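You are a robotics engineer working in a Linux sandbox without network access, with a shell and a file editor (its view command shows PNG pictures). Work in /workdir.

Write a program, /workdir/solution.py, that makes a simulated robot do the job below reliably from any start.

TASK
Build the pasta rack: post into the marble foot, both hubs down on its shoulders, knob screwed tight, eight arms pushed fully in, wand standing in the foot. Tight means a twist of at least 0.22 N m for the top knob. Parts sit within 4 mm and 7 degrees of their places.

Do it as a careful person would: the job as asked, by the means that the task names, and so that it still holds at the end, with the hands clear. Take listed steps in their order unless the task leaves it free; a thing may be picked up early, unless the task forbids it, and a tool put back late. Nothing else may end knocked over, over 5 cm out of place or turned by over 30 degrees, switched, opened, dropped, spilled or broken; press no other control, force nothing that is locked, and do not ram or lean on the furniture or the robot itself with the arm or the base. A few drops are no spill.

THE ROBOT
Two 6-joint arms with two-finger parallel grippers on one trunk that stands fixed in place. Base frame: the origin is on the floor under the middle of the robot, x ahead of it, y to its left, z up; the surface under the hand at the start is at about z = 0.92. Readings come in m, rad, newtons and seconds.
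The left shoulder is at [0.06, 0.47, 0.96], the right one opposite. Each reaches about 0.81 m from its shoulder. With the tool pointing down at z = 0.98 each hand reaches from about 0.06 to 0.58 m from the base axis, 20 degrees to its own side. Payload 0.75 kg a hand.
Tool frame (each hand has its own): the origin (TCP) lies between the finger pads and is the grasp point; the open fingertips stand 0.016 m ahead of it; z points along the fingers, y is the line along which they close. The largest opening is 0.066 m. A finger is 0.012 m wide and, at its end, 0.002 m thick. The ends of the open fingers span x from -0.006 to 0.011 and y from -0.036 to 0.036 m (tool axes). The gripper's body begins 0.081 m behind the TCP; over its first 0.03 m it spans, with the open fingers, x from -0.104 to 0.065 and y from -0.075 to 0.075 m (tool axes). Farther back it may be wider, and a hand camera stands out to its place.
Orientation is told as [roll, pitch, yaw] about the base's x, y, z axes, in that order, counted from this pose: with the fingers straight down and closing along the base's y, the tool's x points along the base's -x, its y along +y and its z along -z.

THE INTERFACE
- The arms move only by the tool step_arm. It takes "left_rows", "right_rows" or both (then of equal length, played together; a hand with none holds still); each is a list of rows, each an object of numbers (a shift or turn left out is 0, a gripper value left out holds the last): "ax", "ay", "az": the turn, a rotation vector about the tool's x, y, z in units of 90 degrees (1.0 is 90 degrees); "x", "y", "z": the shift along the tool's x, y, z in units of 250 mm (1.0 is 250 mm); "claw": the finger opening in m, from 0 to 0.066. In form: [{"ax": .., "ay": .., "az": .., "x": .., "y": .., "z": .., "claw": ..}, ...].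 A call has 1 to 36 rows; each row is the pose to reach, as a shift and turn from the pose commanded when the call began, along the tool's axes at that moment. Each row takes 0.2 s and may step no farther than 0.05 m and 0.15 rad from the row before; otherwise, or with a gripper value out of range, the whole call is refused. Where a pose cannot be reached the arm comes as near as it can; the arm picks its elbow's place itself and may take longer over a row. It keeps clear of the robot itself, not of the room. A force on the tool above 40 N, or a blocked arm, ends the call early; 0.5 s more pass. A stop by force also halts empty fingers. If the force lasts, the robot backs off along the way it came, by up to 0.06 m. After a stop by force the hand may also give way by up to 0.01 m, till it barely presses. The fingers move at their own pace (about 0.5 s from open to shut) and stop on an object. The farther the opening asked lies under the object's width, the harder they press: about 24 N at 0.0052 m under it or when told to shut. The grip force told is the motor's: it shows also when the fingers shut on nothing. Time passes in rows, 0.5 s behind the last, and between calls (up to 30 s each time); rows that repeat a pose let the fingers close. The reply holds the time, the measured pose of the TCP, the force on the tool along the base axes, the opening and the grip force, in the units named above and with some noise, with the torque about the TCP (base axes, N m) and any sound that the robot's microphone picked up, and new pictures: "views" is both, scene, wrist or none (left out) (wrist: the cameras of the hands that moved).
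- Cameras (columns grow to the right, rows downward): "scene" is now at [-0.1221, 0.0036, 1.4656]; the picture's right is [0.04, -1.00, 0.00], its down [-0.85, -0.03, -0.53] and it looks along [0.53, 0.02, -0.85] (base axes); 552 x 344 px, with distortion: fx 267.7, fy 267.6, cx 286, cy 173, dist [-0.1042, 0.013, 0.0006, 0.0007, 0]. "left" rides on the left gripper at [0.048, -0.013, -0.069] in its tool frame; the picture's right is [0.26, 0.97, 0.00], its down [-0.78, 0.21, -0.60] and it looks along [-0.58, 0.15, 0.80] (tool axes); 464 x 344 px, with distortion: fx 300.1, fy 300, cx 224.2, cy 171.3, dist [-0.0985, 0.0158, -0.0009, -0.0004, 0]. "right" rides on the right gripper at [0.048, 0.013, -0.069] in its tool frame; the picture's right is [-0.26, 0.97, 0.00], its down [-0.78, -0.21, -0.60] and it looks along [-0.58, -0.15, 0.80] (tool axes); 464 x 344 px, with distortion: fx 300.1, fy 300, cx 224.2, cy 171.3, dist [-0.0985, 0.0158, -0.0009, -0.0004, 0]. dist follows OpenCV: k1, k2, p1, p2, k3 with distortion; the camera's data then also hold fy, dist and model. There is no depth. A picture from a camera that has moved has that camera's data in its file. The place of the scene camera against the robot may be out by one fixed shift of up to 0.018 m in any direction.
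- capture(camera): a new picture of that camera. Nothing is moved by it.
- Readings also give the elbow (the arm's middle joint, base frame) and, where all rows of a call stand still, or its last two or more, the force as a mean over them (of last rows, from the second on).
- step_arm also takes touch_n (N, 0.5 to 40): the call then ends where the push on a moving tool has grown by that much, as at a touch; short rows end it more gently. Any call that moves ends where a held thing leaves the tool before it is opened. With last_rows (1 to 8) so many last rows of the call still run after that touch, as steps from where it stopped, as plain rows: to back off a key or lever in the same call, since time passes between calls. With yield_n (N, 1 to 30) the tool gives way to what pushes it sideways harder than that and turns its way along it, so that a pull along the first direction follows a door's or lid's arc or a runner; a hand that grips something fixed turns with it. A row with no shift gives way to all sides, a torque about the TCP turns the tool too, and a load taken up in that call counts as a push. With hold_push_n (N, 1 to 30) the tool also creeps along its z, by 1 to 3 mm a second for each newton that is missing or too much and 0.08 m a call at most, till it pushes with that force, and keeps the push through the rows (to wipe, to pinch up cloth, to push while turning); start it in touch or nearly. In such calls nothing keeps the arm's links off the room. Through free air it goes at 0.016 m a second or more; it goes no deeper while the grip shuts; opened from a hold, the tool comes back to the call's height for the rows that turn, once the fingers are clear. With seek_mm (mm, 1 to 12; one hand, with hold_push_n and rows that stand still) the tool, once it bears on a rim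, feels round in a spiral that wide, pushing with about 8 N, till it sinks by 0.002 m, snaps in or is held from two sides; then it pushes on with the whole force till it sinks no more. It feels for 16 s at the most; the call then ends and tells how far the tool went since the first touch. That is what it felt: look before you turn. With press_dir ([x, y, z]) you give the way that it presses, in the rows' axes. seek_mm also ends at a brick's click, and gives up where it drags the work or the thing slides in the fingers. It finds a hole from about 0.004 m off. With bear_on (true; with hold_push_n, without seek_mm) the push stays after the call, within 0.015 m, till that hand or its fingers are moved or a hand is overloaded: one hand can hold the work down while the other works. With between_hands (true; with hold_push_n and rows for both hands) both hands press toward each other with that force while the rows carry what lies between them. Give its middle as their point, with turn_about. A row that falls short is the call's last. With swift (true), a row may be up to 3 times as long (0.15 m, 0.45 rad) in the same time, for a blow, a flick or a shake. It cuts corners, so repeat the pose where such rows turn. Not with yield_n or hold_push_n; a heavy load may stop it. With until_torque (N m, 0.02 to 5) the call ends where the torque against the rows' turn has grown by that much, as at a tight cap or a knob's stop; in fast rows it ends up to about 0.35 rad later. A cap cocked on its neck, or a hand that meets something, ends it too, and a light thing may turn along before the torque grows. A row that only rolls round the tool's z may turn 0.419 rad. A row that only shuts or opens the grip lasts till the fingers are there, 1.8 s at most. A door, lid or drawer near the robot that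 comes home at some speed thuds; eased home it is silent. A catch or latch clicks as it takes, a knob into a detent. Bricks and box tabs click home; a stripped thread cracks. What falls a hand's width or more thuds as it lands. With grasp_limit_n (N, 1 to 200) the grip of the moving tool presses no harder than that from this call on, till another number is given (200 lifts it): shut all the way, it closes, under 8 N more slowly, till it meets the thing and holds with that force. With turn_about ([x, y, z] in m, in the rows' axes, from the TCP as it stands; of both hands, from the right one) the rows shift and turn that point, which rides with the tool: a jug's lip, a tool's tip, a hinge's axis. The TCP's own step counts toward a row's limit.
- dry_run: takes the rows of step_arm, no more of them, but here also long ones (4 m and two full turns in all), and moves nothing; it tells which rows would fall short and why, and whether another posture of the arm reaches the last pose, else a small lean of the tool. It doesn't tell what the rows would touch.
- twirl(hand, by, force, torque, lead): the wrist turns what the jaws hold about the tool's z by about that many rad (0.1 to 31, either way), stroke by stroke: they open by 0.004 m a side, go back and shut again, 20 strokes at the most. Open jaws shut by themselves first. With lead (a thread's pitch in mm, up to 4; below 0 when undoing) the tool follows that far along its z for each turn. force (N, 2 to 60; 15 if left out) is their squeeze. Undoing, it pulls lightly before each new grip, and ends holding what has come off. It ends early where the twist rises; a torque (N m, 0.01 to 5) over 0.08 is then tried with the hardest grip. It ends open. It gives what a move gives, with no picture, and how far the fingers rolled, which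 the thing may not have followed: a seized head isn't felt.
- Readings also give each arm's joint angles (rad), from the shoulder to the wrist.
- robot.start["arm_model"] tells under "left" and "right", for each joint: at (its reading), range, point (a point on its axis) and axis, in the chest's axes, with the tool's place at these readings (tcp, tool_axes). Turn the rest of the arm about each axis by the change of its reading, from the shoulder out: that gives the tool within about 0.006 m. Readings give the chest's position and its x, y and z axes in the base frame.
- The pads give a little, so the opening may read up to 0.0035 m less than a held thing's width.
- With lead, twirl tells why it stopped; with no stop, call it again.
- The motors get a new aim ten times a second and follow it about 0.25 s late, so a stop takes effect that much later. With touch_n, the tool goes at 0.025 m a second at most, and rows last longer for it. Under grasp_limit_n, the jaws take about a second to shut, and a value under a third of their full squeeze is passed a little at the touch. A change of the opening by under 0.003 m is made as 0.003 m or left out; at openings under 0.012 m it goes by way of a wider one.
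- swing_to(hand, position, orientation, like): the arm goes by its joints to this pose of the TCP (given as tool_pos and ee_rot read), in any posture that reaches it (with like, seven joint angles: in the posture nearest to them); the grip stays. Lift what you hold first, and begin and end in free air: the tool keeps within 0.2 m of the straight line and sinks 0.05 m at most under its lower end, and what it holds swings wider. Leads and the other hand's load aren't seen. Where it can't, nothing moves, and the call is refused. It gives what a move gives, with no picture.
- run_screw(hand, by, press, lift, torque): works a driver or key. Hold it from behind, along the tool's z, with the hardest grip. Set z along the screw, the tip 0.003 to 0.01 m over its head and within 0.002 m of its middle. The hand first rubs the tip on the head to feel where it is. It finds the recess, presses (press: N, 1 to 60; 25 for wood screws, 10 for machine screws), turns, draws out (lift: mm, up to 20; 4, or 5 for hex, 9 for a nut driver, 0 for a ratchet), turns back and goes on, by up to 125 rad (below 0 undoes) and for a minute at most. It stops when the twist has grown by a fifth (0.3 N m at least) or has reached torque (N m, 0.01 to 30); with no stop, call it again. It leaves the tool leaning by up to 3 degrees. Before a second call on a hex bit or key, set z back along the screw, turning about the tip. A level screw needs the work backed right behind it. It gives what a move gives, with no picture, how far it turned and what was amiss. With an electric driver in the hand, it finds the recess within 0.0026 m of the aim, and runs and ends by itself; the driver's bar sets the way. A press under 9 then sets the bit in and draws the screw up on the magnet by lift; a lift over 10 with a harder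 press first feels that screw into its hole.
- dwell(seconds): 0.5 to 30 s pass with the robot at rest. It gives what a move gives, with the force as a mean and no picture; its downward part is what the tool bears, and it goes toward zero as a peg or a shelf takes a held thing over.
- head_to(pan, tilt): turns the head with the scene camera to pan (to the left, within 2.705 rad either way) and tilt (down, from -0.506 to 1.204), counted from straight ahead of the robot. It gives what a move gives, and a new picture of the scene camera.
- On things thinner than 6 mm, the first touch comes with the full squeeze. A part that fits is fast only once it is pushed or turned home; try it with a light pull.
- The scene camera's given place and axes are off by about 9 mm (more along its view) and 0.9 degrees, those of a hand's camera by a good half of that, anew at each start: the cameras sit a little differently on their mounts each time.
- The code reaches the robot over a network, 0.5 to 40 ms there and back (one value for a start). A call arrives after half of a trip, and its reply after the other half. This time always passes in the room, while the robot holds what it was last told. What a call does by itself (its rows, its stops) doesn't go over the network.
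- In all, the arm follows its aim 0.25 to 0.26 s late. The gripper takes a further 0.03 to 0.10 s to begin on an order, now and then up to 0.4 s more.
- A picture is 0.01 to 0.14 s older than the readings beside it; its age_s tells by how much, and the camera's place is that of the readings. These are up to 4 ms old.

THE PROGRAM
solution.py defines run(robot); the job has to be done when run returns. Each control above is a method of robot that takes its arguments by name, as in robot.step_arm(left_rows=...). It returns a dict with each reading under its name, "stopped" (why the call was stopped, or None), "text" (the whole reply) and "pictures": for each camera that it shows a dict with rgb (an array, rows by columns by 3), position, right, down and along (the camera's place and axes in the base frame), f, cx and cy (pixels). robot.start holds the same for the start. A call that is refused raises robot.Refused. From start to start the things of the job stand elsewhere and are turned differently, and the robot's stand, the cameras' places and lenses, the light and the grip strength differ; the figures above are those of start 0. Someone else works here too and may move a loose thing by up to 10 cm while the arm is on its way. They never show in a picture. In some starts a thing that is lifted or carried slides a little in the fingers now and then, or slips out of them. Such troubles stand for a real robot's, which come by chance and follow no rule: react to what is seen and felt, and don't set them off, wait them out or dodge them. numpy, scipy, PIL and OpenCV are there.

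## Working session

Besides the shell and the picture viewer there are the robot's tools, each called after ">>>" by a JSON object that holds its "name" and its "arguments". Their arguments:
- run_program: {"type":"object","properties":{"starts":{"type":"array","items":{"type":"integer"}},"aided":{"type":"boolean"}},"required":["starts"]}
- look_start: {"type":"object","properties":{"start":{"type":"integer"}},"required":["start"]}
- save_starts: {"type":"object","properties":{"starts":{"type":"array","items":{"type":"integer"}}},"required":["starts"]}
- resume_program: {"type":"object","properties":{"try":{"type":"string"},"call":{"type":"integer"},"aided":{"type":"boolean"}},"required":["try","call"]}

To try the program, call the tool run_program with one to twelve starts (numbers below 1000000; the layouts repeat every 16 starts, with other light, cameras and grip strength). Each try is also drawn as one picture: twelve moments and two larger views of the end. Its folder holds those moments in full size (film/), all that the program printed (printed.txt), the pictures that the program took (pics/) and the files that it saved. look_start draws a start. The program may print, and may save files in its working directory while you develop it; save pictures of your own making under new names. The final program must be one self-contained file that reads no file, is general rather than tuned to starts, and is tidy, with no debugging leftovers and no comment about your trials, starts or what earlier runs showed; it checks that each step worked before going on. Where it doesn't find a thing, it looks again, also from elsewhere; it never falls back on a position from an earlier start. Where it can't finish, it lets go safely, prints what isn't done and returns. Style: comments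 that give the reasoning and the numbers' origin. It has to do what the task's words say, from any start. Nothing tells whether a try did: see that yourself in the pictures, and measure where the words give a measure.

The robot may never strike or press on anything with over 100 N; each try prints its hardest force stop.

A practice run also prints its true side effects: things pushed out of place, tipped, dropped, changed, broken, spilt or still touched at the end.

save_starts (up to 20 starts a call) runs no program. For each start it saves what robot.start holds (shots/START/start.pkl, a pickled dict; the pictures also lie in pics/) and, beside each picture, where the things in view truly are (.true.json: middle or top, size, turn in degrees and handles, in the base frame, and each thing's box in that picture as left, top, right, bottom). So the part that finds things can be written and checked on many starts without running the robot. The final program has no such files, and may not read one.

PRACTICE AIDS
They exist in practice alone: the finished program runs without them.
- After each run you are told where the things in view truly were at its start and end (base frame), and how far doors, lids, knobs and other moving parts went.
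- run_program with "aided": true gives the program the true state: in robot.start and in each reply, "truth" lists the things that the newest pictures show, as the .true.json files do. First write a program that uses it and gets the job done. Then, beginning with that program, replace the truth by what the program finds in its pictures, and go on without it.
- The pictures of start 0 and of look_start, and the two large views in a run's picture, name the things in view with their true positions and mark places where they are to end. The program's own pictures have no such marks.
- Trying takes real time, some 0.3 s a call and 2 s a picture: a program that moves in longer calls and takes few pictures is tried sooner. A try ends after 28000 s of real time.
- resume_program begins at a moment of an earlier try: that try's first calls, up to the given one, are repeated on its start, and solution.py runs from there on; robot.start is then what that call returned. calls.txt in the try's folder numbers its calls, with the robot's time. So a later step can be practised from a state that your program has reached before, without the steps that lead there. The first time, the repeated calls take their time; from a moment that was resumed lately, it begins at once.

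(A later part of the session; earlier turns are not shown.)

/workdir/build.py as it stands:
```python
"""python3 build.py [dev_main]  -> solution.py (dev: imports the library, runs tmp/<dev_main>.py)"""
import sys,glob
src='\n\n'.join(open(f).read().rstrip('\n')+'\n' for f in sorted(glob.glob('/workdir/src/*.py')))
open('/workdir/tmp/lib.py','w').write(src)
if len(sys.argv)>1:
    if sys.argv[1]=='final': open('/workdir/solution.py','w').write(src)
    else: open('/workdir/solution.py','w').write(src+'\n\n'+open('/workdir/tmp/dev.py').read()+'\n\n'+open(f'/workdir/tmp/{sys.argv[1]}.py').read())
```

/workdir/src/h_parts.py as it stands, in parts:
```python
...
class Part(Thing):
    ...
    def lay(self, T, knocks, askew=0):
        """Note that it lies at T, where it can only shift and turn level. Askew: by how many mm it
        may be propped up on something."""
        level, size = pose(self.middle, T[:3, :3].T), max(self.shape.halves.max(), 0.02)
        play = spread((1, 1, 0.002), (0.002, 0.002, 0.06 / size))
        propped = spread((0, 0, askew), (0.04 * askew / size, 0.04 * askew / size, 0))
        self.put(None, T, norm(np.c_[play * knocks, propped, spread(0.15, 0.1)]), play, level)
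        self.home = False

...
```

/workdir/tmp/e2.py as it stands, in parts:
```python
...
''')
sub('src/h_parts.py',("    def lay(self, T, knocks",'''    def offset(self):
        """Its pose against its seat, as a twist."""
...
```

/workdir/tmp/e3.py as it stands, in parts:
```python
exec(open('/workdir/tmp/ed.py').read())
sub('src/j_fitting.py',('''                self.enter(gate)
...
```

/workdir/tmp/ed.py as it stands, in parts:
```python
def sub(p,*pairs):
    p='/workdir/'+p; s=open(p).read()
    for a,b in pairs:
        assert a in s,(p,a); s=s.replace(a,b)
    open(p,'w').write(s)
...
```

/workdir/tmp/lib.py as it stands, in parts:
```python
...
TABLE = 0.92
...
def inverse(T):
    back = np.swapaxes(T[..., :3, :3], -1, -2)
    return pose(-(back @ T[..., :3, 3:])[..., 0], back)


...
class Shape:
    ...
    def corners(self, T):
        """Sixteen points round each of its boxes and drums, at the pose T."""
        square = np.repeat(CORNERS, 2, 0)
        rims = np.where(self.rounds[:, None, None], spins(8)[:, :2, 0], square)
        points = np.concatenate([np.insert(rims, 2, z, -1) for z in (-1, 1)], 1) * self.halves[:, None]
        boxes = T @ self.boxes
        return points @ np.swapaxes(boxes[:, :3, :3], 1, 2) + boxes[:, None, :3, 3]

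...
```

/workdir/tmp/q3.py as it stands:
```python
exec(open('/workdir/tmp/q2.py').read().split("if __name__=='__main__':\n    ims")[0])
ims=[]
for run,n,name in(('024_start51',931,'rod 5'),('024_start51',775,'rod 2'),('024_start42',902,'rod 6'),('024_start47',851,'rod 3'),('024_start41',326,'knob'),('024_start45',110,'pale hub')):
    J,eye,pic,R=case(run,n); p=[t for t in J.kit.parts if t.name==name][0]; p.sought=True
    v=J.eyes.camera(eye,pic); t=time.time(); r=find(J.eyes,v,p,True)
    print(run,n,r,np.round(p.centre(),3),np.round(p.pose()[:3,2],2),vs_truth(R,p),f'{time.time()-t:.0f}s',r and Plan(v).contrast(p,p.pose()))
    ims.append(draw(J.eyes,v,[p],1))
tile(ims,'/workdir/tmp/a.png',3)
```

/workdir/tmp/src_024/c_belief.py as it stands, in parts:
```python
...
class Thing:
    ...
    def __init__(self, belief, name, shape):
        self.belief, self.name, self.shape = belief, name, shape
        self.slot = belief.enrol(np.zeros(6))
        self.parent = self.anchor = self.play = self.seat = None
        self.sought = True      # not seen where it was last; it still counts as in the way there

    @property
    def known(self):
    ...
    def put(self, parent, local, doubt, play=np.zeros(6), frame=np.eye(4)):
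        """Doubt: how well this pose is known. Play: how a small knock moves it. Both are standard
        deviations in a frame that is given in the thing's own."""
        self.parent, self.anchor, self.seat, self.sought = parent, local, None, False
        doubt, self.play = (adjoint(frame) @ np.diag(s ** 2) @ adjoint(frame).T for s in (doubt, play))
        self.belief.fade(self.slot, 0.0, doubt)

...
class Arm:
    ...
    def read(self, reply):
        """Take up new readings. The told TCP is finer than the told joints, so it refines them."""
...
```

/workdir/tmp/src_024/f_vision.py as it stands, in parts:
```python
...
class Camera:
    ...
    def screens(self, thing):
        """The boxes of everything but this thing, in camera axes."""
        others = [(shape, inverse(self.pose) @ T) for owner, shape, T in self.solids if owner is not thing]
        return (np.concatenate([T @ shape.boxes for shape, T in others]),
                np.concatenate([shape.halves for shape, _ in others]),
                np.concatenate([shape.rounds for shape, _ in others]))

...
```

```bash
cd /workdir && cat > tmp/e1.py <<'E'
exec(open('/workdir/tmp/ed.py').read())
sub('src/c_belief.py',("""        self.sought = True      # not seen where it was last; it still counts as in the way there
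""","""        self.sought = True      # not seen where it was last; it still counts as in the way there
        self.askew = False      # has fallen, and may lie on top of other things
"""),("self.parent, self.anchor, self.seat, self.sought = parent, local, None, False","self.parent, self.anchor, self.seat, self.sought, self.askew = parent, local, None, False, False"))
sub('src/f_vision.py',('''        """The boxes of everything but this thing, in camera axes."""
        others = [(shape, inverse(self.pose) @ T) for owner, shape, T in self.solids if owner is not thing]
''','''        """The boxes of all that may hide this thing, in camera axes."""
        others = [(shape, inverse(self.pose) @ T) for owner, shape, T in self.solids
                  if owner is not thing and not (thing.askew and shape.corners(T)[..., 2].max() < TABLE + 0.04)]
'''))
sub('src/h_parts.py',("""play, level)
        self.home = False""","""play, level)
        self.home, self.askew = False, askew > 0"""))
E
python3 tmp/e1.py && python3 build.py && python3 tmp/q3.py
```

```text
024_start51 931 True [ 0.54 -0.07  0.95] [-0.95  0.3  -0.02]  | rod 5 off [ 13  16 -17] 2s 0.6411162026838311
024_start51 775 False [ 0.27 -0.13  0.95] [-0.01 -0.99 -0.12]  | rod 2 off [-74  83  13] 2s False
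024_start42 902 True [ 0.45 -0.36  0.93] [-0.91 -0.35  0.21]  | rod 6 off [  5   1 -14] 2s 0.7841319390158359
024_start47 851 True [ 0.41 -0.22  0.94] [ 0.07  0.98 -0.18]  | rod 3 off [-2  8 -2] 2s 0.7744657512334774
024_start41 326 True [0.32 0.23 0.94] [ 0.6   0.46 -0.65]  | knob off [ 5 -3  0] 8s 0.7465504744633834
024_start45 110 True [0.5  0.06 0.93] [-0.  0.  1.]  | pale hub off [-5  5 -1] 6s 0.7681675507409278
```

View /workdir/tmp/a.png

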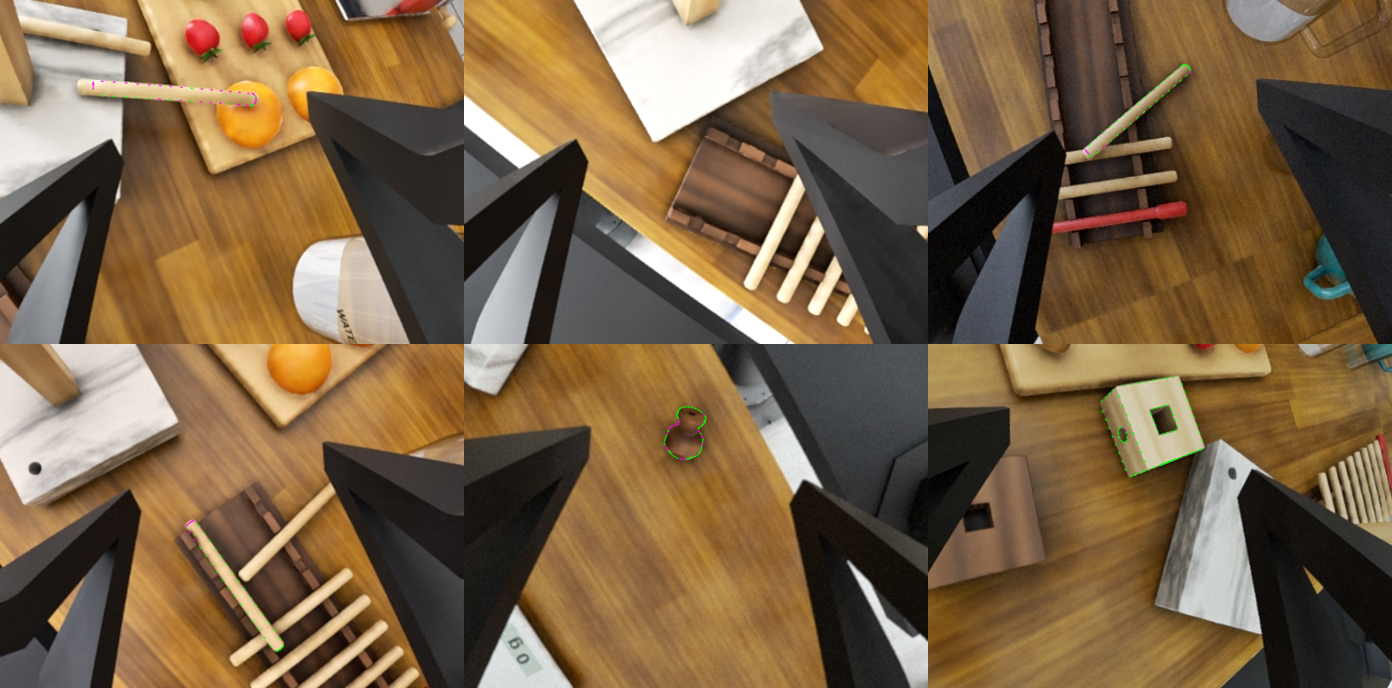

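```bash
cd /workdir && cat tmp/full.py tmp/fin.py tmp/st.py; timeout 550 python3 tmp/m1.py 3 2>&1 | tail -4 | cut -c1-200; python3 build.py full; rm -rf tmp/src_025; cp -r src tmp/src_025
```

```text
def run(robot):
    dev_run(robot)
import json,sys,glob,re,numpy as np
for f in sorted(glob.glob(f'/workdir/runs/{sys.argv[1]}_start*/truth.jsonl'),key=lambda f:int(re.search(r'start(\d+)',f)[1])):
    n,ts=json.loads(open(f).read().splitlines()[-1])
    hubs=[t for t in ts if 'hub' in t[0]]; out=[]
    for t in ts:
        if t[0]=='rack arm' and t[1][2]>1.1 and hubs:
            h=min(hubs,key=lambda h:abs(h[1][2]-t[1][2])); d=(np.array(t[1])-h[1])*1e3
            a=(np.degrees(np.arctan2(d[1],d[0]))-h[2]+45)%90-45
            out.append(f'{h[0][0]}{np.hypot(*d[:2]):.0f}/{np.radians(a)*82.5:+.1f}/{d[2]:.0f}/y{(t[2]-h[2]+45)%90-45:+.0f}')
    print(re.search(r'start(\d+)',f)[1],[h[3] for h in hubs],' '.join(sorted(out)))
import sys,re,glob,collections
tag=sys.argv[1]
for f in sorted(glob.glob(f'runs/{tag}_start*/trace.txt'),key=lambda f:int(re.search(r'start(\d+)',f)[1])):
    L=open(f).read().splitlines(); cur=None; out=[]; n=0; ent=0
    for l in L:
        m=re.match(r'\s*\d+\s+\d+s\s+\d+c fit (\S+( hub| \d)?) @',l)
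        if m: cur=m[1]
        if re.search(r'c\s+enter \d',l): n=0
        if re.search(r'creep \S+ 2.5m',l): n+=1
        if re.search(r'c\s+enter (->|!!)',l):
            ent+=1
            if n>1: out.append(f'{cur}x{n}')
    T='\n'.join(L)
    print(re.search(r'start(\d+)',f)[1],'enters',ent,'retries',out,'looks',len(re.findall(r' look ',T)),'k3',len(re.findall(r'\*3:',T)),'k9',len(re.findall(r'\*9:',T)),'handovers',len(re.findall(r'c\s+hand_over \w',T)),'takes',len(re.findall(r'c\s+take \w',T)), L[-1][:18])

 3 foot [ 0.4  -0.01] 94
post:l0 2.0 | pale:r1 2.3 | dark:r1 2.6 | knob:l0 2.7 | arc r 23 | d49:l1 2.6 | p4:r0 2.4 | p94:r0 1.8 | d-41:r0 2.5 | d139:r0 2.5 | p-86:r0 2.6 | p-176:r0 2.3 | d-131:l1 2.1 | wand:l1 2.0 v0 | comb l
```

>>> {"name": "run_program", "arguments": {"starts": [52,53,54,55,56,57,58,59,60,61,62,63], "aided": true}}

```text
start 52: the program ran to its end; ended at 2533 s after 1439 calls; force stops 0; side effects: none; picture: runs/025_start52/film.png
truly, at the start (base frame, m): marble foot middle [0.379, 0.002, 0.937], turned 97.0 degrees; rack post middle [0.319, 0.319, 0.933], turned 85.0 degrees; pale hub middle [0.486, 0.302, 0.935], turned 163.0 degrees; dark hub middle [0.482, 0.173, 0.935], turned -100.0 degrees; rack arm middle [0.38, -0.155, 0.941], turned 7.0 degrees; rack arm middle [0.384, -0.188, 0.941], turned 7.0 degrees; rack arm middle [0.388, -0.22, 0.941], turned 7.0 degrees; rack arm middle [0.392, -0.253, 0.941], turned 7.0 degrees; rack arm middle [0.396, -0.286, 0.941], turned 7.0 degrees; rack arm middle [0.4, -0.319, 0.941], turned 7.0 degrees; rack arm middle [0.405, -0.351, 0.941], turned 7.0 degrees; rack arm middle [0.409, -0.384, 0.941], turned 7.0 degrees; red wand middle [0.405, -0.418,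 0.941], turned -83.0 degrees; top knob middle [0.43, 0.398, 0.939], turned -128.0 degrees; notched rest middle [0.396, -0.287, 0.93], turned -83.0 degrees; water jug middle [0.62, -0.32, 1.0], turned -90.0 degrees
truly, at the end (base frame, m): marble foot middle [0.379, 0.002, 0.937], turned 97.0 degrees; rack post middle [0.38, 0.002, 1.091], turned 97.0 degrees; pale hub middle [0.38, 0.003, 1.162], turned 8.0 degrees; dark hub middle [0.38, 0.002, 1.227], turned 143.0 degrees; rack arm middle [0.43, 0.068, 1.224], turned 52.0 degrees; rack arm middle [0.368, 0.084, 1.159], turned -82.0 degrees; rack arm middle [0.446, -0.047, 1.224], turned -36.0 degrees; rack arm middle [0.314, 0.053, 1.224], turned 143.0 degrees; rack arm middle [0.392, -0.079, 1.158], turned 98.0 degrees; rack arm middle [0.298, -0.009, 1.159], turned -172.0 degrees; rack arm middle [0.33, -0.064, 1.225], turned 53.0 degrees; red wand middle [0.422, 0.058, 1.009], turned -6.0 degrees; top knob middle [0.38, 0.002, 1.261], turned -116.0 degrees; notched rest middle [0.396, -0.286, 0.93], turned -83.0 degrees; tumbler middle [0.58, -0.46, 0.968], turned 176.0 degrees; cup middle [0.584, -0.59, 0.957], turned 180.0 degrees
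truly, parts that move: kitchen scale tare button slides from 0 (shut) to 2 (open) mm: -0 at the start, -0 to -0 on the way, -0 at the end; nutcracker lever turns from -4 (shut) to 100 (open) degrees: 100 at the start, 100 to 100 on the way, 100 at the end; peninsula top drawer slides from 0 (shut) to 395 (open) mm: 0 at the start, 0 to 0 on the way, 0 at the end
The knob held against 0.37 N m.
calls 1439 pictures 219 sim 2533s cpu 219s wall 3466s

start 53: the program ran to its end; ended at 2311 s after 1361 calls; force stops 0; side effects: none; picture: runs/025_start53/film.png
truly, at the start (base frame, m): marble foot middle [0.403, 0.007, 0.937], turned -155.0 degrees; rack post middle [0.289, 0.315, 0.933], turned 88.0 degrees; pale hub middle [0.473, 0.335, 0.935], turned 13.0 degrees; dark hub middle [0.383, 0.193, 0.935], turned 69.0 degrees; rack arm middle [0.419, -0.201, 0.941], turned -5.0 degrees; rack arm middle [0.416, -0.234, 0.941], turned -5.0 degrees; rack arm middle [0.413, -0.267, 0.941], turned -5.0 degrees; rack arm middle [0.41, -0.3, 0.941], turned -5.0 degrees; rack arm middle [0.407, -0.333, 0.941], turned -5.0 degrees; rack arm middle [0.404, -0.366, 0.941], turned -5.0 degrees; rack arm middle [0.402, -0.398, 0.941], turned -5.0 degrees; rack arm middle [0.399, -0.431, 0.941], turned -5.0 degrees; red wand middle [0.388, -0.463, 0.941], turned -95.0 degrees; top knob middle [0.476, 0.436, 0.939], turned -114.0 degrees; notched rest middle [0.407, -0.334, 0.93], turned -95.0 degrees; tumbler middle [0.58, -0.46, 0.968], turned 176.0 degrees
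truly, at the end (base frame, m): marble foot middle [0.403, 0.007, 0.937], turned -155.0 degrees; rack post middle [0.403, 0.007, 1.091], turned 114.0 degrees; pale hub middle [0.403, 0.007, 1.162], turned -155.0 degrees; dark hub middle [0.403, 0.008, 1.227], turned -111.0 degrees; rack arm middle [0.479, 0.041, 1.158], turned -155.0 degrees; rack arm middle [0.433, 0.085, 1.223], turned 69.0 degrees; rack arm middle [0.481, -0.021, 1.224], turned -21.0 degrees; rack arm middle [0.369, 0.082, 1.159], turned 114.0 degrees; rack arm middle [0.44, -0.067, 1.158], turned 117.0 degrees; rack arm middle [0.326, 0.037, 1.224], turned -21.0 degrees; rack arm middle [0.373, -0.07, 1.223], turned 69.0 degrees; rack arm middle [0.327, -0.026, 1.16], turned -157.0 degrees; red wand middle [0.334, 0.033, 1.009], turned -104.0 degrees; top knob middle [0.403, 0.007, 1.261], turned 120.0 degrees; notched rest middle [0.407, -0.333, 0.93], turned -95.0 degrees; tumbler middle [0.58, -0.46, 0.968], turned 176.0 degrees
truly, parts that move: kitchen scale tare button slides from 0 (shut) to 2 (open) mm: -0 at the start, -0 to -0 on the way, -0 at the end; nutcracker lever turns from -4 (shut) to 100 (open) degrees: 100 at the start, 100 to 100 on the way, 100 at the end; peninsula top drawer slides from 0 (shut) to 395 (open) mm: 0 at the start, 0 to 0 on the way, 0 at the end
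The knob held against 0.28 N m.
Setback: the left arm was stopped: out of reach.
calls 1361 pictures 202 sim 2311s cpu 196s wall 3248s

start 54: the program ran to its end; ended at 676 s after 237 calls; force stops 0; side effects: none; picture: runs/025_start54/film.png
truly, at the start (base frame, m): marble foot middle [0.42, 0.0, 0.937], turned 86.0 degrees; rack post middle [0.3, 0.23, 0.933], turned 91.0 degrees; pale hub middle [0.432, 0.473, 0.935], turned 110.0 degrees; dark hub middle [0.394, 0.289, 0.935], turned -40.0 degrees; rack arm middle [0.392, -0.179, 0.941], turned 1.0 degrees; rack arm middle [0.393, -0.212, 0.941], turned 1.0 degrees; rack arm middle [0.394, -0.245, 0.941], turned 1.0 degrees; rack arm middle [0.394, -0.278, 0.941], turned 1.0 degrees; rack arm middle [0.395, -0.311, 0.941], turned 1.0 degrees; rack arm middle [0.396, -0.344, 0.941], turned 1.0 degrees; rack arm middle [0.397, -0.377, 0.941], turned 1.0 degrees; rack arm middle [0.397, -0.41, 0.941], turned 1.0 degrees; red wand middle [0.39, -0.443, 0.941], turned -89.0 degrees; top knob middle [0.459, 0.386, 0.939], turned 163.0 degrees; notched rest middle [0.395, -0.312, 0.93], turned -89.0 degrees; water jug middle [0.62, -0.32, 1.0], turned -90.0 degrees
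truly, at the end (base frame, m): marble foot middle [0.42, 0.0, 0.937], turned 86.0 degrees; rack post middle [0.326, -0.123, 0.933], turned 95.0 degrees; pale hub middle [0.432, 0.473, 0.935], turned 110.0 degrees; dark hub middle [0.394, 0.289, 0.935], turned -40.0 degrees; rack arm middle [0.392, -0.179, 0.941], turned 1.0 degrees; rack arm middle [0.393, -0.212, 0.941], turned 1.0 degrees; rack arm middle [0.394, -0.245, 0.941], turned 1.0 degrees; rack arm middle [0.394, -0.278, 0.941], turned 1.0 degrees; rack arm middle [0.395, -0.311, 0.941], turned 1.0 degrees; rack arm middle [0.396, -0.344, 0.941], turned 1.0 degrees; rack arm middle [0.397, -0.377, 0.941], turned 1.0 degrees; rack arm middle [0.397, -0.41, 0.941], turned 1.0 degrees; red wand middle [0.39, -0.443, 0.941], turned -89.0 degrees; top knob middle [0.459, 0.386, 0.939], turned 163.0 degrees; notched rest middle [0.395, -0.312, 0.93], turned -89.0 degrees; tumbler middle [0.58, -0.46, 0.968], turned 176.0 degrees
truly, parts that move: kitchen scale tare button slides from 0 (shut) to 2 (open) mm: -0 at the start, -0 to -0 on the way, -0 at the end; peninsula top drawer slides from 0 (shut) to 395 (open) mm: 0 at the start, 0 to 0 on the way, 0 at the end
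Setback: the post has moved.
Setback: the post has turned in the fingers.
Setback: the post has moved.
Setback: the post has turned in the fingers.
Setback: out of the left arm's reach.
Setback: the post has turned in the fingers.
Setback: no place to put the post down.
Setback: the post has turned in the fingers.
Setback: the post has turned in the fingers.
Setback: the post is not where it was.
Setback: the post is not where it was.
Setback: the post is not where it was.
Not done: the post.
Not done: the pale hub.
Not done: the dark hub.
Not done: the knob.
Not done: the rod 1.
Not done: the rod 2.
Not done: the rod 3.
Not done: the rod 4.
Not done: the rod 5.
Not done: the rod 6.
Not done: the rod 7.
Not done: the rod 8.
Not done: the wand.
calls 237 pictures 76 sim 676s cpu 96s wall 971s

start 55: the program ran to its end; ended at 2281 s after 1186 calls; force stops 0; side effects: none; picture: runs/025_start55/film.png
truly, at the start (base frame, m): marble foot middle [0.366, -0.008, 0.937], turned 102.0 degrees; rack post middle [0.297, 0.309, 0.933], turned 88.0 degrees; pale hub middle [0.387, 0.202, 0.935], turned -54.0 degrees; dark hub middle [0.491, 0.185, 0.935], turned -177.0 degrees; rack arm middle [0.386, -0.183, 0.941], turned -10.0 degrees; rack arm middle [0.381, -0.216, 0.941], turned -10.0 degrees; rack arm middle [0.375, -0.249, 0.941], turned -10.0 degrees; rack arm middle [0.37, -0.281, 0.941], turned -10.0 degrees; rack arm middle [0.364, -0.314, 0.941], turned -10.0 degrees; rack arm middle [0.359, -0.346, 0.941], turned -10.0 degrees; rack arm middle [0.353, -0.379, 0.941], turned -10.0 degrees; rack arm middle [0.348, -0.411, 0.941], turned -10.0 degrees; red wand middle [0.335, -0.442, 0.941], turned -100.0 degrees; top knob middle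 [0.494, 0.308, 0.939], turned -174.0 degrees; notched rest middle [0.364, -0.315, 0.93], turned -100.0 degrees; water jug middle [0.62, -0.32, 1.0], turned -90.0 degrees
truly, at the end (base frame, m): marble foot middle [0.366, -0.008, 0.937], turned 102.0 degrees; rack post middle [0.366, -0.008, 1.091], turned 102.0 degrees; pale hub middle [0.366, -0.007, 1.162], turned 12.0 degrees; dark hub middle [0.366, -0.008, 1.227], turned -34.0 degrees; rack arm middle [0.413, 0.061, 1.224], turned -124.0 degrees; rack arm middle [0.349, 0.074, 1.158], turned -78.0 degrees; rack arm middle [0.434, -0.054, 1.224], turned -34.0 degrees; rack arm middle [0.297, 0.039, 1.224], turned -34.0 degrees; rack arm middle [0.383, -0.088, 1.159], turned 102.0 degrees; rack arm middle [0.284, -0.024, 1.159], turned 12.0 degrees; rack arm middle [0.32, -0.077, 1.224], turned -123.0 degrees; red wand middle [0.406, 0.053, 1.009], turned -44.0 degrees; top knob middle [0.366, -0.008, 1.261], turned 103.0 degrees; notched rest middle [0.364, -0.314, 0.93], turned -100.0 degrees; teapot lid middle [0.156, -0.83, 1.049], turned 180.0 degrees; tumbler middle [0.58, -0.46, 0.968], turned 176.0 degrees
truly, parts that move: kitchen scale tare button slides from 0 (shut) to 2 (open) mm: -0 at the start, -0 to -0 on the way, -0 at the end; peninsula top drawer slides from 0 (shut) to 395 (open) mm: 0 at the start, 0 to 0 on the way, 0 at the end
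The knob held against 0.41 N m.
Setback: the rod 8 has turned in the fingers.
calls 1186 pictures 199 sim 2281s cpu 205s wall 3257s

start 56: the program ran to its end; ended at 2418 s after 1281 calls; force stops 0; side effects: none; picture: runs/025_start56/film.png
truly, at the start (base frame, m): marble foot middle [0.403, 0.011, 0.937], turned -69.0 degrees; rack post middle [0.302, 0.287, 0.933], turned 91.0 degrees; pale hub middle [0.432, 0.311, 0.935], turned -174.0 degrees; dark hub middle [0.385, 0.193, 0.935], turned -180.0 degrees; rack arm middle [0.444, -0.143, 0.941], turned -2.0 degrees; rack arm middle [0.443, -0.176, 0.941], turned -2.0 degrees; rack arm middle [0.441, -0.209, 0.941], turned -2.0 degrees; rack arm middle [0.44, -0.242, 0.941], turned -2.0 degrees; rack arm middle [0.439, -0.275, 0.941], turned -2.0 degrees; rack arm middle [0.438, -0.308, 0.941], turned -2.0 degrees; rack arm middle [0.436, -0.341, 0.941], turned -2.0 degrees; rack arm middle [0.435, -0.374, 0.941], turned -2.0 degrees; red wand middle [0.426, -0.406, 0.941], turned -92.0 degrees; top knob middle [0.434, 0.397, 0.939], turned -131.0 degrees; notched rest middle [0.439, -0.276, 0.93], turned -92.0 degrees; water jug middle [0.62, -0.32, 1.0], turned -90.0 degrees
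truly, at the end (base frame, m): marble foot middle [0.403, 0.011, 0.937], turned -69.0 degrees; rack post middle [0.403, 0.011, 1.091], turned 111.0 degrees; pale hub middle [0.403, 0.011, 1.162], turned 111.0 degrees; dark hub middle [0.403, 0.011, 1.227], turned -115.0 degrees; rack arm middle [0.437, 0.087, 1.223], turned 66.0 degrees; rack arm middle [0.481, 0.04, 1.159], turned -160.0 degrees; rack arm middle [0.373, 0.088, 1.159], turned 111.0 degrees; rack arm middle [0.478, -0.024, 1.224], turned -24.0 degrees; rack arm middle [0.328, 0.046, 1.224], turned -25.0 degrees; rack arm middle [0.432, -0.066, 1.158], turned 110.0 degrees; rack arm middle [0.326, -0.018, 1.159], turned 21.0 degrees; rack arm middle [0.37, -0.065, 1.223], turned 67.0 degrees; red wand middle [0.373, -0.055, 1.008], turned -84.0 degrees; top knob middle [0.403, 0.011, 1.261], turned 124.0 degrees; walnut middle [0.58, 0.12, 0.951], turned -168.0 degrees; strawberry middle [0.58, -0.03, 0.949], turned -178.0 degrees
truly, parts that move: kitchen scale tare button slides from 0 (shut) to 2 (open) mm: -0 at the start, -0 to -0 on the way, -0 at the end; peninsula top drawer slides from 0 (shut) to 395 (open) mm: 0 at the start, 0 to 0 on the way, 0 at the end
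Setback: the post is not where it was.
The knob held against 0.52 N m.
Setback: no free way for the right arm.
Setback: the left arm was stopped: out of reach.
calls 1281 pictures 229 sim 2418s cpu 225s wall 3358s

start 57: the program ran to its end; ended at 2486 s after 1298 calls; force stops 0; side effects: none; picture: runs/025_start57/film.png
truly, at the start (base frame, m): marble foot middle [0.415, -0.002, 0.937], turned -157.0 degrees; rack post middle [0.296, 0.293, 0.933], turned 94.0 degrees; pale hub middle [0.471, 0.302, 0.935], turned 33.0 degrees; dark hub middle [0.39, 0.179, 0.935], turned 103.0 degrees; rack arm middle [0.363, -0.167, 0.941], turned -3.0 degrees; rack arm middle [0.361, -0.2, 0.941], turned -3.0 degrees; rack arm middle [0.359, -0.233, 0.941], turned -3.0 degrees; rack arm middle [0.358, -0.265, 0.941], turned -3.0 degrees; rack arm middle [0.356, -0.298, 0.941], turned -3.0 degrees; rack arm middle [0.354, -0.331, 0.941], turned -3.0 degrees; rack arm middle [0.352, -0.364, 0.941], turned -3.0 degrees; rack arm middle [0.351, -0.397, 0.941], turned -3.0 degrees; red wand middle [0.341, -0.43, 0.941], turned -93.0 degrees; top knob middle [0.4, 0.41, 0.939], turned 114.0 degrees; notched rest middle [0.356, -0.3, 0.93], turned -93.0 degrees; water jug middle [0.62, -0.32, 1.0], turned -90.0 degrees
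truly, at the end (base frame, m): marble foot middle [0.415, -0.002, 0.937], turned -157.0 degrees; rack post middle [0.415, -0.002, 1.091], turned 113.0 degrees; pale hub middle [0.415, -0.002, 1.162], turned -157.0 degrees; dark hub middle [0.414, -0.002, 1.227], turned -23.0 degrees; rack arm middle [0.448, 0.073, 1.224], turned 66.0 degrees; rack arm middle [0.491, 0.03, 1.158], turned -157.0 degrees; rack arm middle [0.382, 0.074, 1.159], turned 113.0 degrees; rack arm middle [0.49, -0.036, 1.224], turned -24.0 degrees; rack arm middle [0.339, 0.031, 1.224], turned -23.0 degrees; rack arm middle [0.448, -0.078, 1.159], turned -67.0 degrees; rack arm middle [0.338, -0.034, 1.158], turned -158.0 degrees; rack arm middle [0.382, -0.078, 1.224], turned 67.0 degrees; red wand middle [0.347, 0.026, 1.008], turned -105.0 degrees; top knob middle [0.415, -0.002, 1.261], turned -16.0 degrees; notched rest middle [0.356, -0.299, 0.93], turned -93.0 degrees; tumbler middle [0.58, -0.46, 0.968], turned 176.0 degrees
truly, parts that move: kitchen scale tare button slides from 0 (shut) to 2 (open) mm: -0 at the start, -0 to -0 on the way, -0 at the end; peninsula top drawer slides from 0 (shut) to 395 (open) mm: 0 at the start, 0 to 0 on the way, 0 at the end
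The knob held against 0.50 N m.
Setback: the rod 6 is not where it was.
calls 1298 pictures 230 sim 2486s cpu 245s wall 3531s

start 58: the program ran to its end; ended at 3164 s after 728 calls; force stops 0; side effects: scale was pushed out of place; strawberry was pushed out of place; walnut was pushed out of place; picture: runs/025_start58/film.png
truly, at the start (base frame, m): marble foot middle [0.434, -0.026, 0.937], turned 2.0 degrees; rack post middle [0.312, 0.305, 0.933], turned 96.0 degrees; pale hub middle [0.44, 0.281, 0.935], turned 150.0 degrees; dark hub middle [0.422, 0.17, 0.935], turned 117.0 degrees; rack arm middle [0.44, -0.198, 0.941], turned -13.0 degrees; rack arm middle [0.432, -0.23, 0.941], turned -13.0 degrees; rack arm middle [0.425, -0.262, 0.941], turned -13.0 degrees; rack arm middle [0.417, -0.294, 0.941], turned -13.0 degrees; rack arm middle [0.409, -0.326, 0.941], turned -13.0 degrees; rack arm middle [0.402, -0.358, 0.941], turned -13.0 degrees; rack arm middle [0.394, -0.39, 0.941], turned -13.0 degrees; rack arm middle [0.387, -0.423, 0.941], turned -13.0 degrees; red wand middle [0.372, -0.453, 0.941], turned -103.0 degrees; top knob middle [0.496, 0.421, 0.939], turned 4.0 degrees; notched rest middle [0.409, -0.327, 0.93], turned -103.0 degrees; water jug middle [0.62, -0.32, 1.0], turned -90.0 degrees
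truly, at the end (base frame, m): marble foot middle [0.434, -0.026, 0.937], turned 2.0 degrees; rack post middle [0.434, -0.026, 1.091], turned -177.0 degrees; pale hub middle [0.434, -0.026, 1.162], turned -87.0 degrees; dark hub middle [0.434, -0.026, 1.227], turned 48.0 degrees; rack arm middle [0.44, -0.198, 0.941], turned -13.0 degrees; rack arm middle [0.432, -0.23, 0.941], turned -13.0 degrees; rack arm middle [0.425, -0.262, 0.941], turned -13.0 degrees; rack arm middle [0.417, -0.294, 0.941], turned -13.0 degrees; rack arm middle [0.409, -0.326, 0.941], turned -13.0 degrees; rack arm middle [0.402, -0.358, 0.941], turned -13.0 degrees; rack arm middle [0.394, -0.39, 0.941], turned -13.0 degrees; rack arm middle [0.387, -0.422, 0.941], turned -13.0 degrees; red wand middle [0.372, -0.453, 0.941], turned -103.0 degrees; notched rest middle [0.409, -0.327, 0.93], turned -103.0 degrees; tumbler middle [0.58, -0.46, 0.968], turned 176.0 degrees; cup middle [0.584, -0.59, 0.957], turned 180.0 degrees
truly, parts that move: kitchen scale tare button slides from 0 (shut) to 2 (open) mm: -0 at the start, -0 to -0 on the way, -0 at the end; nutcracker lever turns from -4 (shut) to 100 (open) degrees: 100 at the start, 100 to 100 on the way, 100 at the end
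Setback: the post has slipped out of the fingers.
Setback: the knob is not where it was.
Setback: not found: knob.
Setback: not found: knob.
Setback: not found: knob.
Setback: not found: knob.
Setback: not found: knob.
Setback: not found: knob.
Setback: not found: knob.
Setback: not found: knob.
Setback: not found: knob.
Setback: not found: knob.
Setback: not found: knob.
Not done: the knob.
Not done: the rod 1.
Not done: the rod 2.
Not done: the rod 3.
Not done: the rod 4.
Not done: the rod 5.
Not done: the rod 6.
Not done: the rod 7.
Not done: the rod 8.
Not done: the wand.
calls 728 pictures 215 sim 3164s cpu 1346s wall 4247s

start 59: the program ran to its end; ended at 2296 s after 1269 calls; force stops 0; side effects: none; picture: runs/025_start59/film.png
truly, at the start (base frame, m): marble foot middle [0.417, 0.018, 0.937], turned -106.0 degrees; rack post middle [0.284, 0.304, 0.933], turned 90.0 degrees; dark hub middle [0.456, 0.208, 0.935], turned 12.0 degrees; rack arm middle [0.375, -0.126, 0.941], turned 7.0 degrees; rack arm middle [0.379, -0.159, 0.941], turned 7.0 degrees; rack arm middle [0.383, -0.191, 0.941], turned 7.0 degrees; rack arm middle [0.387, -0.224, 0.941], turned 7.0 degrees; rack arm middle [0.392, -0.257, 0.941], turned 7.0 degrees; rack arm middle [0.396, -0.29, 0.941], turned 7.0 degrees; rack arm middle [0.4, -0.322, 0.941], turned 7.0 degrees; rack arm middle [0.404, -0.355, 0.941], turned 7.0 degrees; red wand middle [0.401, -0.389, 0.941], turned -83.0 degrees; top knob middle [0.368, 0.299, 0.939], turned 78.0 degrees; notched rest middle [0.392, -0.258, 0.93], turned -83.0 degrees; walnut middle [0.58, 0.12, 0.951], turned -168.0 degrees; strawberry middle [0.58, -0.03, 0.949], turned -178.0 degrees
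truly, at the end (base frame, m): marble foot middle [0.417, 0.018, 0.937], turned -107.0 degrees; rack post middle [0.417, 0.018, 1.091], turned 164.0 degrees; pale hub middle [0.418, 0.018, 1.162], turned -16.0 degrees; dark hub middle [0.417, 0.018, 1.227], turned -62.0 degrees; rack arm middle [0.49, 0.056, 1.224], turned -153.0 degrees; rack arm middle [0.44, 0.098, 1.159], turned 74.0 degrees; rack arm middle [0.378, 0.091, 1.224], turned 118.0 degrees; rack arm middle [0.455, -0.055, 1.224], turned -63.0 degrees; rack arm middle [0.338, 0.04, 1.159], turned -15.0 degrees; rack arm middle [0.394, -0.062, 1.159], turned 74.0 degrees; rack arm middle [0.344, -0.02, 1.224], turned 27.0 degrees; red wand middle [0.353, -0.017, 1.008], turned -100.0 degrees; top knob middle [0.417, 0.018, 1.261], turned -59.0 degrees; notched rest middle [0.392, -0.258, 0.93], turned -83.0 degrees; tumbler middle [0.58, -0.46, 0.968], turned 176.0 degrees; cup middle [0.584, -0.59, 0.957], turned 180.0 degrees
truly, parts that move: kitchen scale tare button slides from 0 (shut) to 2 (open) mm: -0 at the start, -0 to -0 on the way, -0 at the end; nutcracker lever turns from -4 (shut) to 100 (open) degrees: 100 at the start, 100 to 100 on the way, 100 at the end; peninsula top drawer slides from 0 (shut) to 395 (open) mm: 0 at the start, 0 to 0 on the way, 0 at the end
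The knob held against 0.41 N m.
Setback: the rod 2 is not where it was.
Setback: the left arm was stopped: out of reach.
Setback: the left arm was stopped: out of reach.
Setback: the rod 4 is not where it was.
calls 1269 pictures 223 sim 2296s cpu 222s wall 3305s

start 60: the program ran to its end; ended at 2332 s after 1284 calls; force stops 0; side effects: none; picture: runs/025_start60/film.png
truly, at the start (base frame, m): marble foot middle [0.463, -0.024, 0.937], turned 82.0 degrees; rack post middle [0.364, 0.266, 0.933], turned 83.0 degrees; pale hub middle [0.527, 0.441, 0.935], turned 54.0 degrees; dark hub middle [0.458, 0.307, 0.935], turned 95.0 degrees; rack arm middle [0.421, -0.219, 0.941], turned 2.0 degrees; rack arm middle [0.422, -0.252, 0.941], turned 2.0 degrees; rack arm middle [0.424, -0.285, 0.941], turned 2.0 degrees; rack arm middle [0.425, -0.318, 0.941], turned 2.0 degrees; rack arm middle [0.426, -0.351, 0.941], turned 2.0 degrees; rack arm middle [0.428, -0.384, 0.941], turned 2.0 degrees; rack arm middle [0.429, -0.417, 0.941], turned 2.0 degrees; rack arm middle [0.431, -0.45, 0.941], turned 2.0 degrees; red wand middle [0.424, -0.483, 0.941], turned -88.0 degrees; top knob middle [0.45, 0.133, 0.939], turned 82.0 degrees; notched rest middle [0.426, -0.352, 0.93], turned -88.0 degrees; orange half middle [0.65, -0.16, 0.951], turned -168.0 degrees
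truly, at the end (base frame, m): marble foot middle [0.463, -0.024, 0.937], turned 82.0 degrees; rack post middle [0.463, -0.024, 1.091], turned 82.0 degrees; pale hub middle [0.463, -0.024, 1.162], turned -8.0 degrees; dark hub middle [0.463, -0.024, 1.227], turned -143.0 degrees; rack arm middle [0.529, 0.025, 1.224], turned 36.0 degrees; rack arm middle [0.475, 0.058, 1.158], turned 82.0 degrees; rack arm middle [0.414, 0.043, 1.224], turned 126.0 degrees; rack arm middle [0.512, -0.091, 1.223], turned -54.0 degrees; rack arm middle [0.381, -0.013, 1.159], turned -8.0 degrees; rack arm middle [0.452, -0.106, 1.159], turned -98.0 degrees; rack arm middle [0.397, -0.074, 1.224], turned 37.0 degrees; red wand middle [0.521, 0.021, 1.008], turned 66.0 degrees; top knob middle [0.463, -0.024, 1.261], turned 66.0 degrees; notched rest middle [0.426, -0.351, 0.93], turned -88.0 degrees; teapot lid middle [0.206, -0.88, 1.049], turned 180.0 degrees; tumbler middle [0.63, -0.51, 0.968], turned 176.0 degrees
truly, parts that move: kitchen scale tare button slides from 0 (shut) to 2 (open) mm: -0 at the start, -0 to -0 on the way, -0 at the end; peninsula top drawer slides from 0 (shut) to 395 (open) mm: 0 at the start, 0 to 0 on the way, 0 at the end
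The knob held against 0.59 N m.
calls 1284 pictures 222 sim 2332s cpu 220s wall 3281s

start 61: the program ran to its end; ended at 2531 s after 1431 calls; force stops 0; side effects: none; picture: runs/025_start61/film.png
truly, at the start (base frame, m): marble foot middle [0.374, -0.008, 0.937], turned 50.0 degrees; rack post middle [0.31, 0.296, 0.933], turned 91.0 degrees; pale hub middle [0.472, 0.341, 0.935], turned -56.0 degrees; dark hub middle [0.472, 0.198, 0.935], turned 172.0 degrees; rack arm middle [0.337, -0.189, 0.941], turned 2.0 degrees; rack arm middle [0.338, -0.222, 0.941], turned 2.0 degrees; rack arm middle [0.339, -0.254, 0.941], turned 2.0 degrees; rack arm middle [0.34, -0.287, 0.941], turned 2.0 degrees; rack arm middle [0.341, -0.32, 0.941], turned 2.0 degrees; rack arm middle [0.342, -0.353, 0.941], turned 2.0 degrees; rack arm middle [0.343, -0.386, 0.941], turned 2.0 degrees; rack arm middle [0.345, -0.419, 0.941], turned 2.0 degrees; red wand middle [0.338, -0.453, 0.941], turned -88.0 degrees; top knob middle [0.619, 0.459, 0.939], turned -32.0 degrees; notched rest middle [0.341, -0.322, 0.93], turned -88.0 degrees; water jug middle [0.62, -0.32, 1.0], turned -90.0 degrees
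truly, at the end (base frame, m): marble foot middle [0.374, -0.008, 0.937], turned 50.0 degrees; rack post middle [0.374, -0.008, 1.091], turned 140.0 degrees; pale hub middle [0.374, -0.008, 1.162], turned -130.0 degrees; dark hub middle [0.374, -0.008, 1.227], turned 5.0 degrees; rack arm middle [0.427, 0.056, 1.159], turned -129.0 degrees; rack arm middle [0.366, 0.074, 1.224], turned -85.0 degrees; rack arm middle [0.438, -0.06, 1.158], turned -39.0 degrees; rack arm middle [0.311, 0.046, 1.159], turned 140.0 degrees; rack arm middle [0.382, -0.09, 1.224], turned 96.0 degrees; rack arm middle [0.292, -0.016, 1.224], turned 6.0 degrees; rack arm middle [0.322, -0.072, 1.159], turned -128.0 degrees; top knob middle [0.374, -0.008, 1.261], turned -162.0 degrees; notched rest middle [0.341, -0.319, 0.93], turned -88.0 degrees; tumbler middle [0.58, -0.46, 0.968], turned 176.0 degrees; teapot lid middle [0.156, -0.83, 1.049], turned -180.0 degrees; cup middle [0.584, -0.59, 0.957], turned 180.0 degrees
truly, parts that move: kitchen scale tare button slides from 0 (shut) to 2 (open) mm: -0 at the start, -0 to -0 on the way, -0 at the end; nutcracker lever turns from -4 (shut) to 100 (open) degrees: 100 at the start, 100 to 100 on the way, 100 at the end; peninsula top drawer slides from 0 (shut) to 395 (open) mm: 0 at the start, 0 to 0 on the way, 0 at the end
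The knob held against 0.35 N m.
calls 1431 pictures 238 sim 2530s cpu 241s wall 3629s

start 62: the program ran to its end; ended at 2365 s after 1327 calls; force stops 0; side effects: none; picture: runs/025_start62/film.png
truly, at the start (base frame, m): marble foot middle [0.409, -0.042, 0.937], turned -93.0 degrees; rack post middle [0.361, 0.233, 0.933], turned 98.0 degrees; pale hub middle [0.471, 0.086, 0.935], turned 93.0 degrees; dark hub middle [0.496, 0.426, 0.935], turned -22.0 degrees; rack arm middle [0.397, -0.217, 0.941], turned -5.0 degrees; rack arm middle [0.394, -0.25, 0.941], turned -5.0 degrees; rack arm middle [0.391, -0.283, 0.941], turned -5.0 degrees; rack arm middle [0.387, -0.316, 0.941], turned -5.0 degrees; rack arm middle [0.384, -0.349, 0.941], turned -5.0 degrees; rack arm middle [0.381, -0.381, 0.941], turned -5.0 degrees; rack arm middle [0.378, -0.414, 0.941], turned -5.0 degrees; rack arm middle [0.375, -0.447, 0.941], turned -5.0 degrees; red wand middle [0.364, -0.479, 0.941], turned -95.0 degrees; top knob middle [0.548, 0.174, 0.939], turned -87.0 degrees; notched rest middle [0.384, -0.35, 0.93], turned -95.0 degrees; nutcracker middle [0.735, 0.5, 0.946], turned -90.0 degrees
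truly, at the end (base frame, m): marble foot middle [0.409, -0.042, 0.937], turned -93.0 degrees; rack post middle [0.409, -0.043, 1.091], turned 87.0 degrees; pale hub middle [0.41, -0.043, 1.162], turned -3.0 degrees; dark hub middle [0.409, -0.043, 1.227], turned -138.0 degrees; rack arm middle [0.47, 0.013, 1.224], turned 43.0 degrees; rack arm middle [0.413, 0.04, 1.159], turned 88.0 degrees; rack arm middle [0.492, -0.046, 1.159], turned -2.0 degrees; rack arm middle [0.353, 0.018, 1.224], turned 132.0 degrees; rack arm middle [0.465, -0.104, 1.224], turned -47.0 degrees; rack arm middle [0.327, -0.037, 1.159], turned -3.0 degrees; rack arm middle [0.404, -0.125, 1.159], turned -94.0 degrees; rack arm middle [0.348, -0.099, 1.224], turned 42.0 degrees; red wand middle [0.355, -0.091, 1.008], turned -63.0 degrees; top knob middle [0.409, -0.043, 1.261], turned -147.0 degrees; notched rest middle [0.384, -0.349, 0.93], turned -95.0 degrees; tumbler middle [0.63, -0.51, 0.968], turned 176.0 degrees
truly, parts that move: kitchen scale tare button slides from 0 (shut) to 2 (open) mm: -0 at the start, -0 to -0 on the way, -0 at the end; peninsula top drawer slides from 0 (shut) to 395 (open) mm: 0 at the start, 0 to 0 on the way, 0 at the end; nutcracker lever turns from -4 (shut) to 100 (open) degrees: 100 at the start, 100 to 100 on the way, 100 at the end
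The knob held against 0.37 N m.
calls 1327 pictures 222 sim 2365s cpu 218s wall 3315s

start 63: the program ran to its end; ended at 2480 s after 1397 calls; force stops 0; side effects: none; picture: runs/025_start63/film.png
truly, at the start (base frame, m): marble foot middle [0.406, -0.002, 0.937], turned -101.0 degrees; rack post middle [0.34, 0.273, 0.933], turned 92.0 degrees; pale hub middle [0.488, 0.448, 0.935], turned -124.0 degrees; dark hub middle [0.419, 0.209, 0.935], turned 146.0 degrees; rack arm middle [0.436, -0.193, 0.941], turned -5.0 degrees; rack arm middle [0.433, -0.226, 0.941], turned -5.0 degrees; rack arm middle [0.431, -0.259, 0.941], turned -5.0 degrees; rack arm middle [0.428, -0.292, 0.941], turned -5.0 degrees; rack arm middle [0.425, -0.325, 0.941], turned -5.0 degrees; rack arm middle [0.422, -0.358, 0.941], turned -5.0 degrees; rack arm middle [0.419, -0.391, 0.941], turned -5.0 degrees; rack arm middle [0.417, -0.424, 0.941], turned -5.0 degrees; red wand middle [0.406, -0.456, 0.941], turned -95.0 degrees; top knob middle [0.284, 0.3, 0.939], turned 5.0 degrees; notched rest middle [0.425, -0.326, 0.93], turned -95.0 degrees; water jug middle [0.62, -0.32, 1.0], turned -90.0 degrees
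truly, at the end (base frame, m): marble foot middle [0.406, -0.002, 0.937], turned -101.0 degrees; rack post middle [0.406, -0.002, 1.091], turned 79.0 degrees; pale hub middle [0.406, -0.002, 1.162], turned 168.0 degrees; dark hub middle [0.406, -0.002, 1.227], turned 33.0 degrees; rack arm middle [0.475, 0.044, 1.224], turned 33.0 degrees; rack arm middle [0.422, 0.079, 1.159], turned 80.0 degrees; rack arm middle [0.361, 0.067, 1.224], turned -57.0 degrees; rack arm middle [0.451, -0.072, 1.224], turned -57.0 degrees; rack arm middle [0.325, 0.016, 1.159], turned -12.0 degrees; rack arm middle [0.389, -0.083, 1.159], turned 78.0 degrees; rack arm middle [0.336, -0.047, 1.224], turned 32.0 degrees; red wand middle [0.344, -0.043, 1.008], turned -48.0 degrees; top knob middle [0.406, -0.002, 1.261], turned -52.0 degrees; notched rest middle [0.425, -0.326, 0.93], turned -95.0 degrees; tumbler middle [0.58, -0.46, 0.968], turned 176.0 degrees; cup middle [0.584, -0.59, 0.957], turned 180.0 degrees
truly, parts that move: kitchen scale tare button slides from 0 (shut) to 2 (open) mm: -0 at the start, -0 to -0 on the way, -0 at the end; peninsula top drawer slides from 0 (shut) to 395 (open) mm: 0 at the start, 0 to 0 on the way, 0 at the end
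Setback: the right arm cannot go straight to its goal.
Setback: out of the right arm's reach.
The knob held against 0.30 N m.
calls 1397 pictures 226 sim 2480s cpu 210s wall 3362s
```

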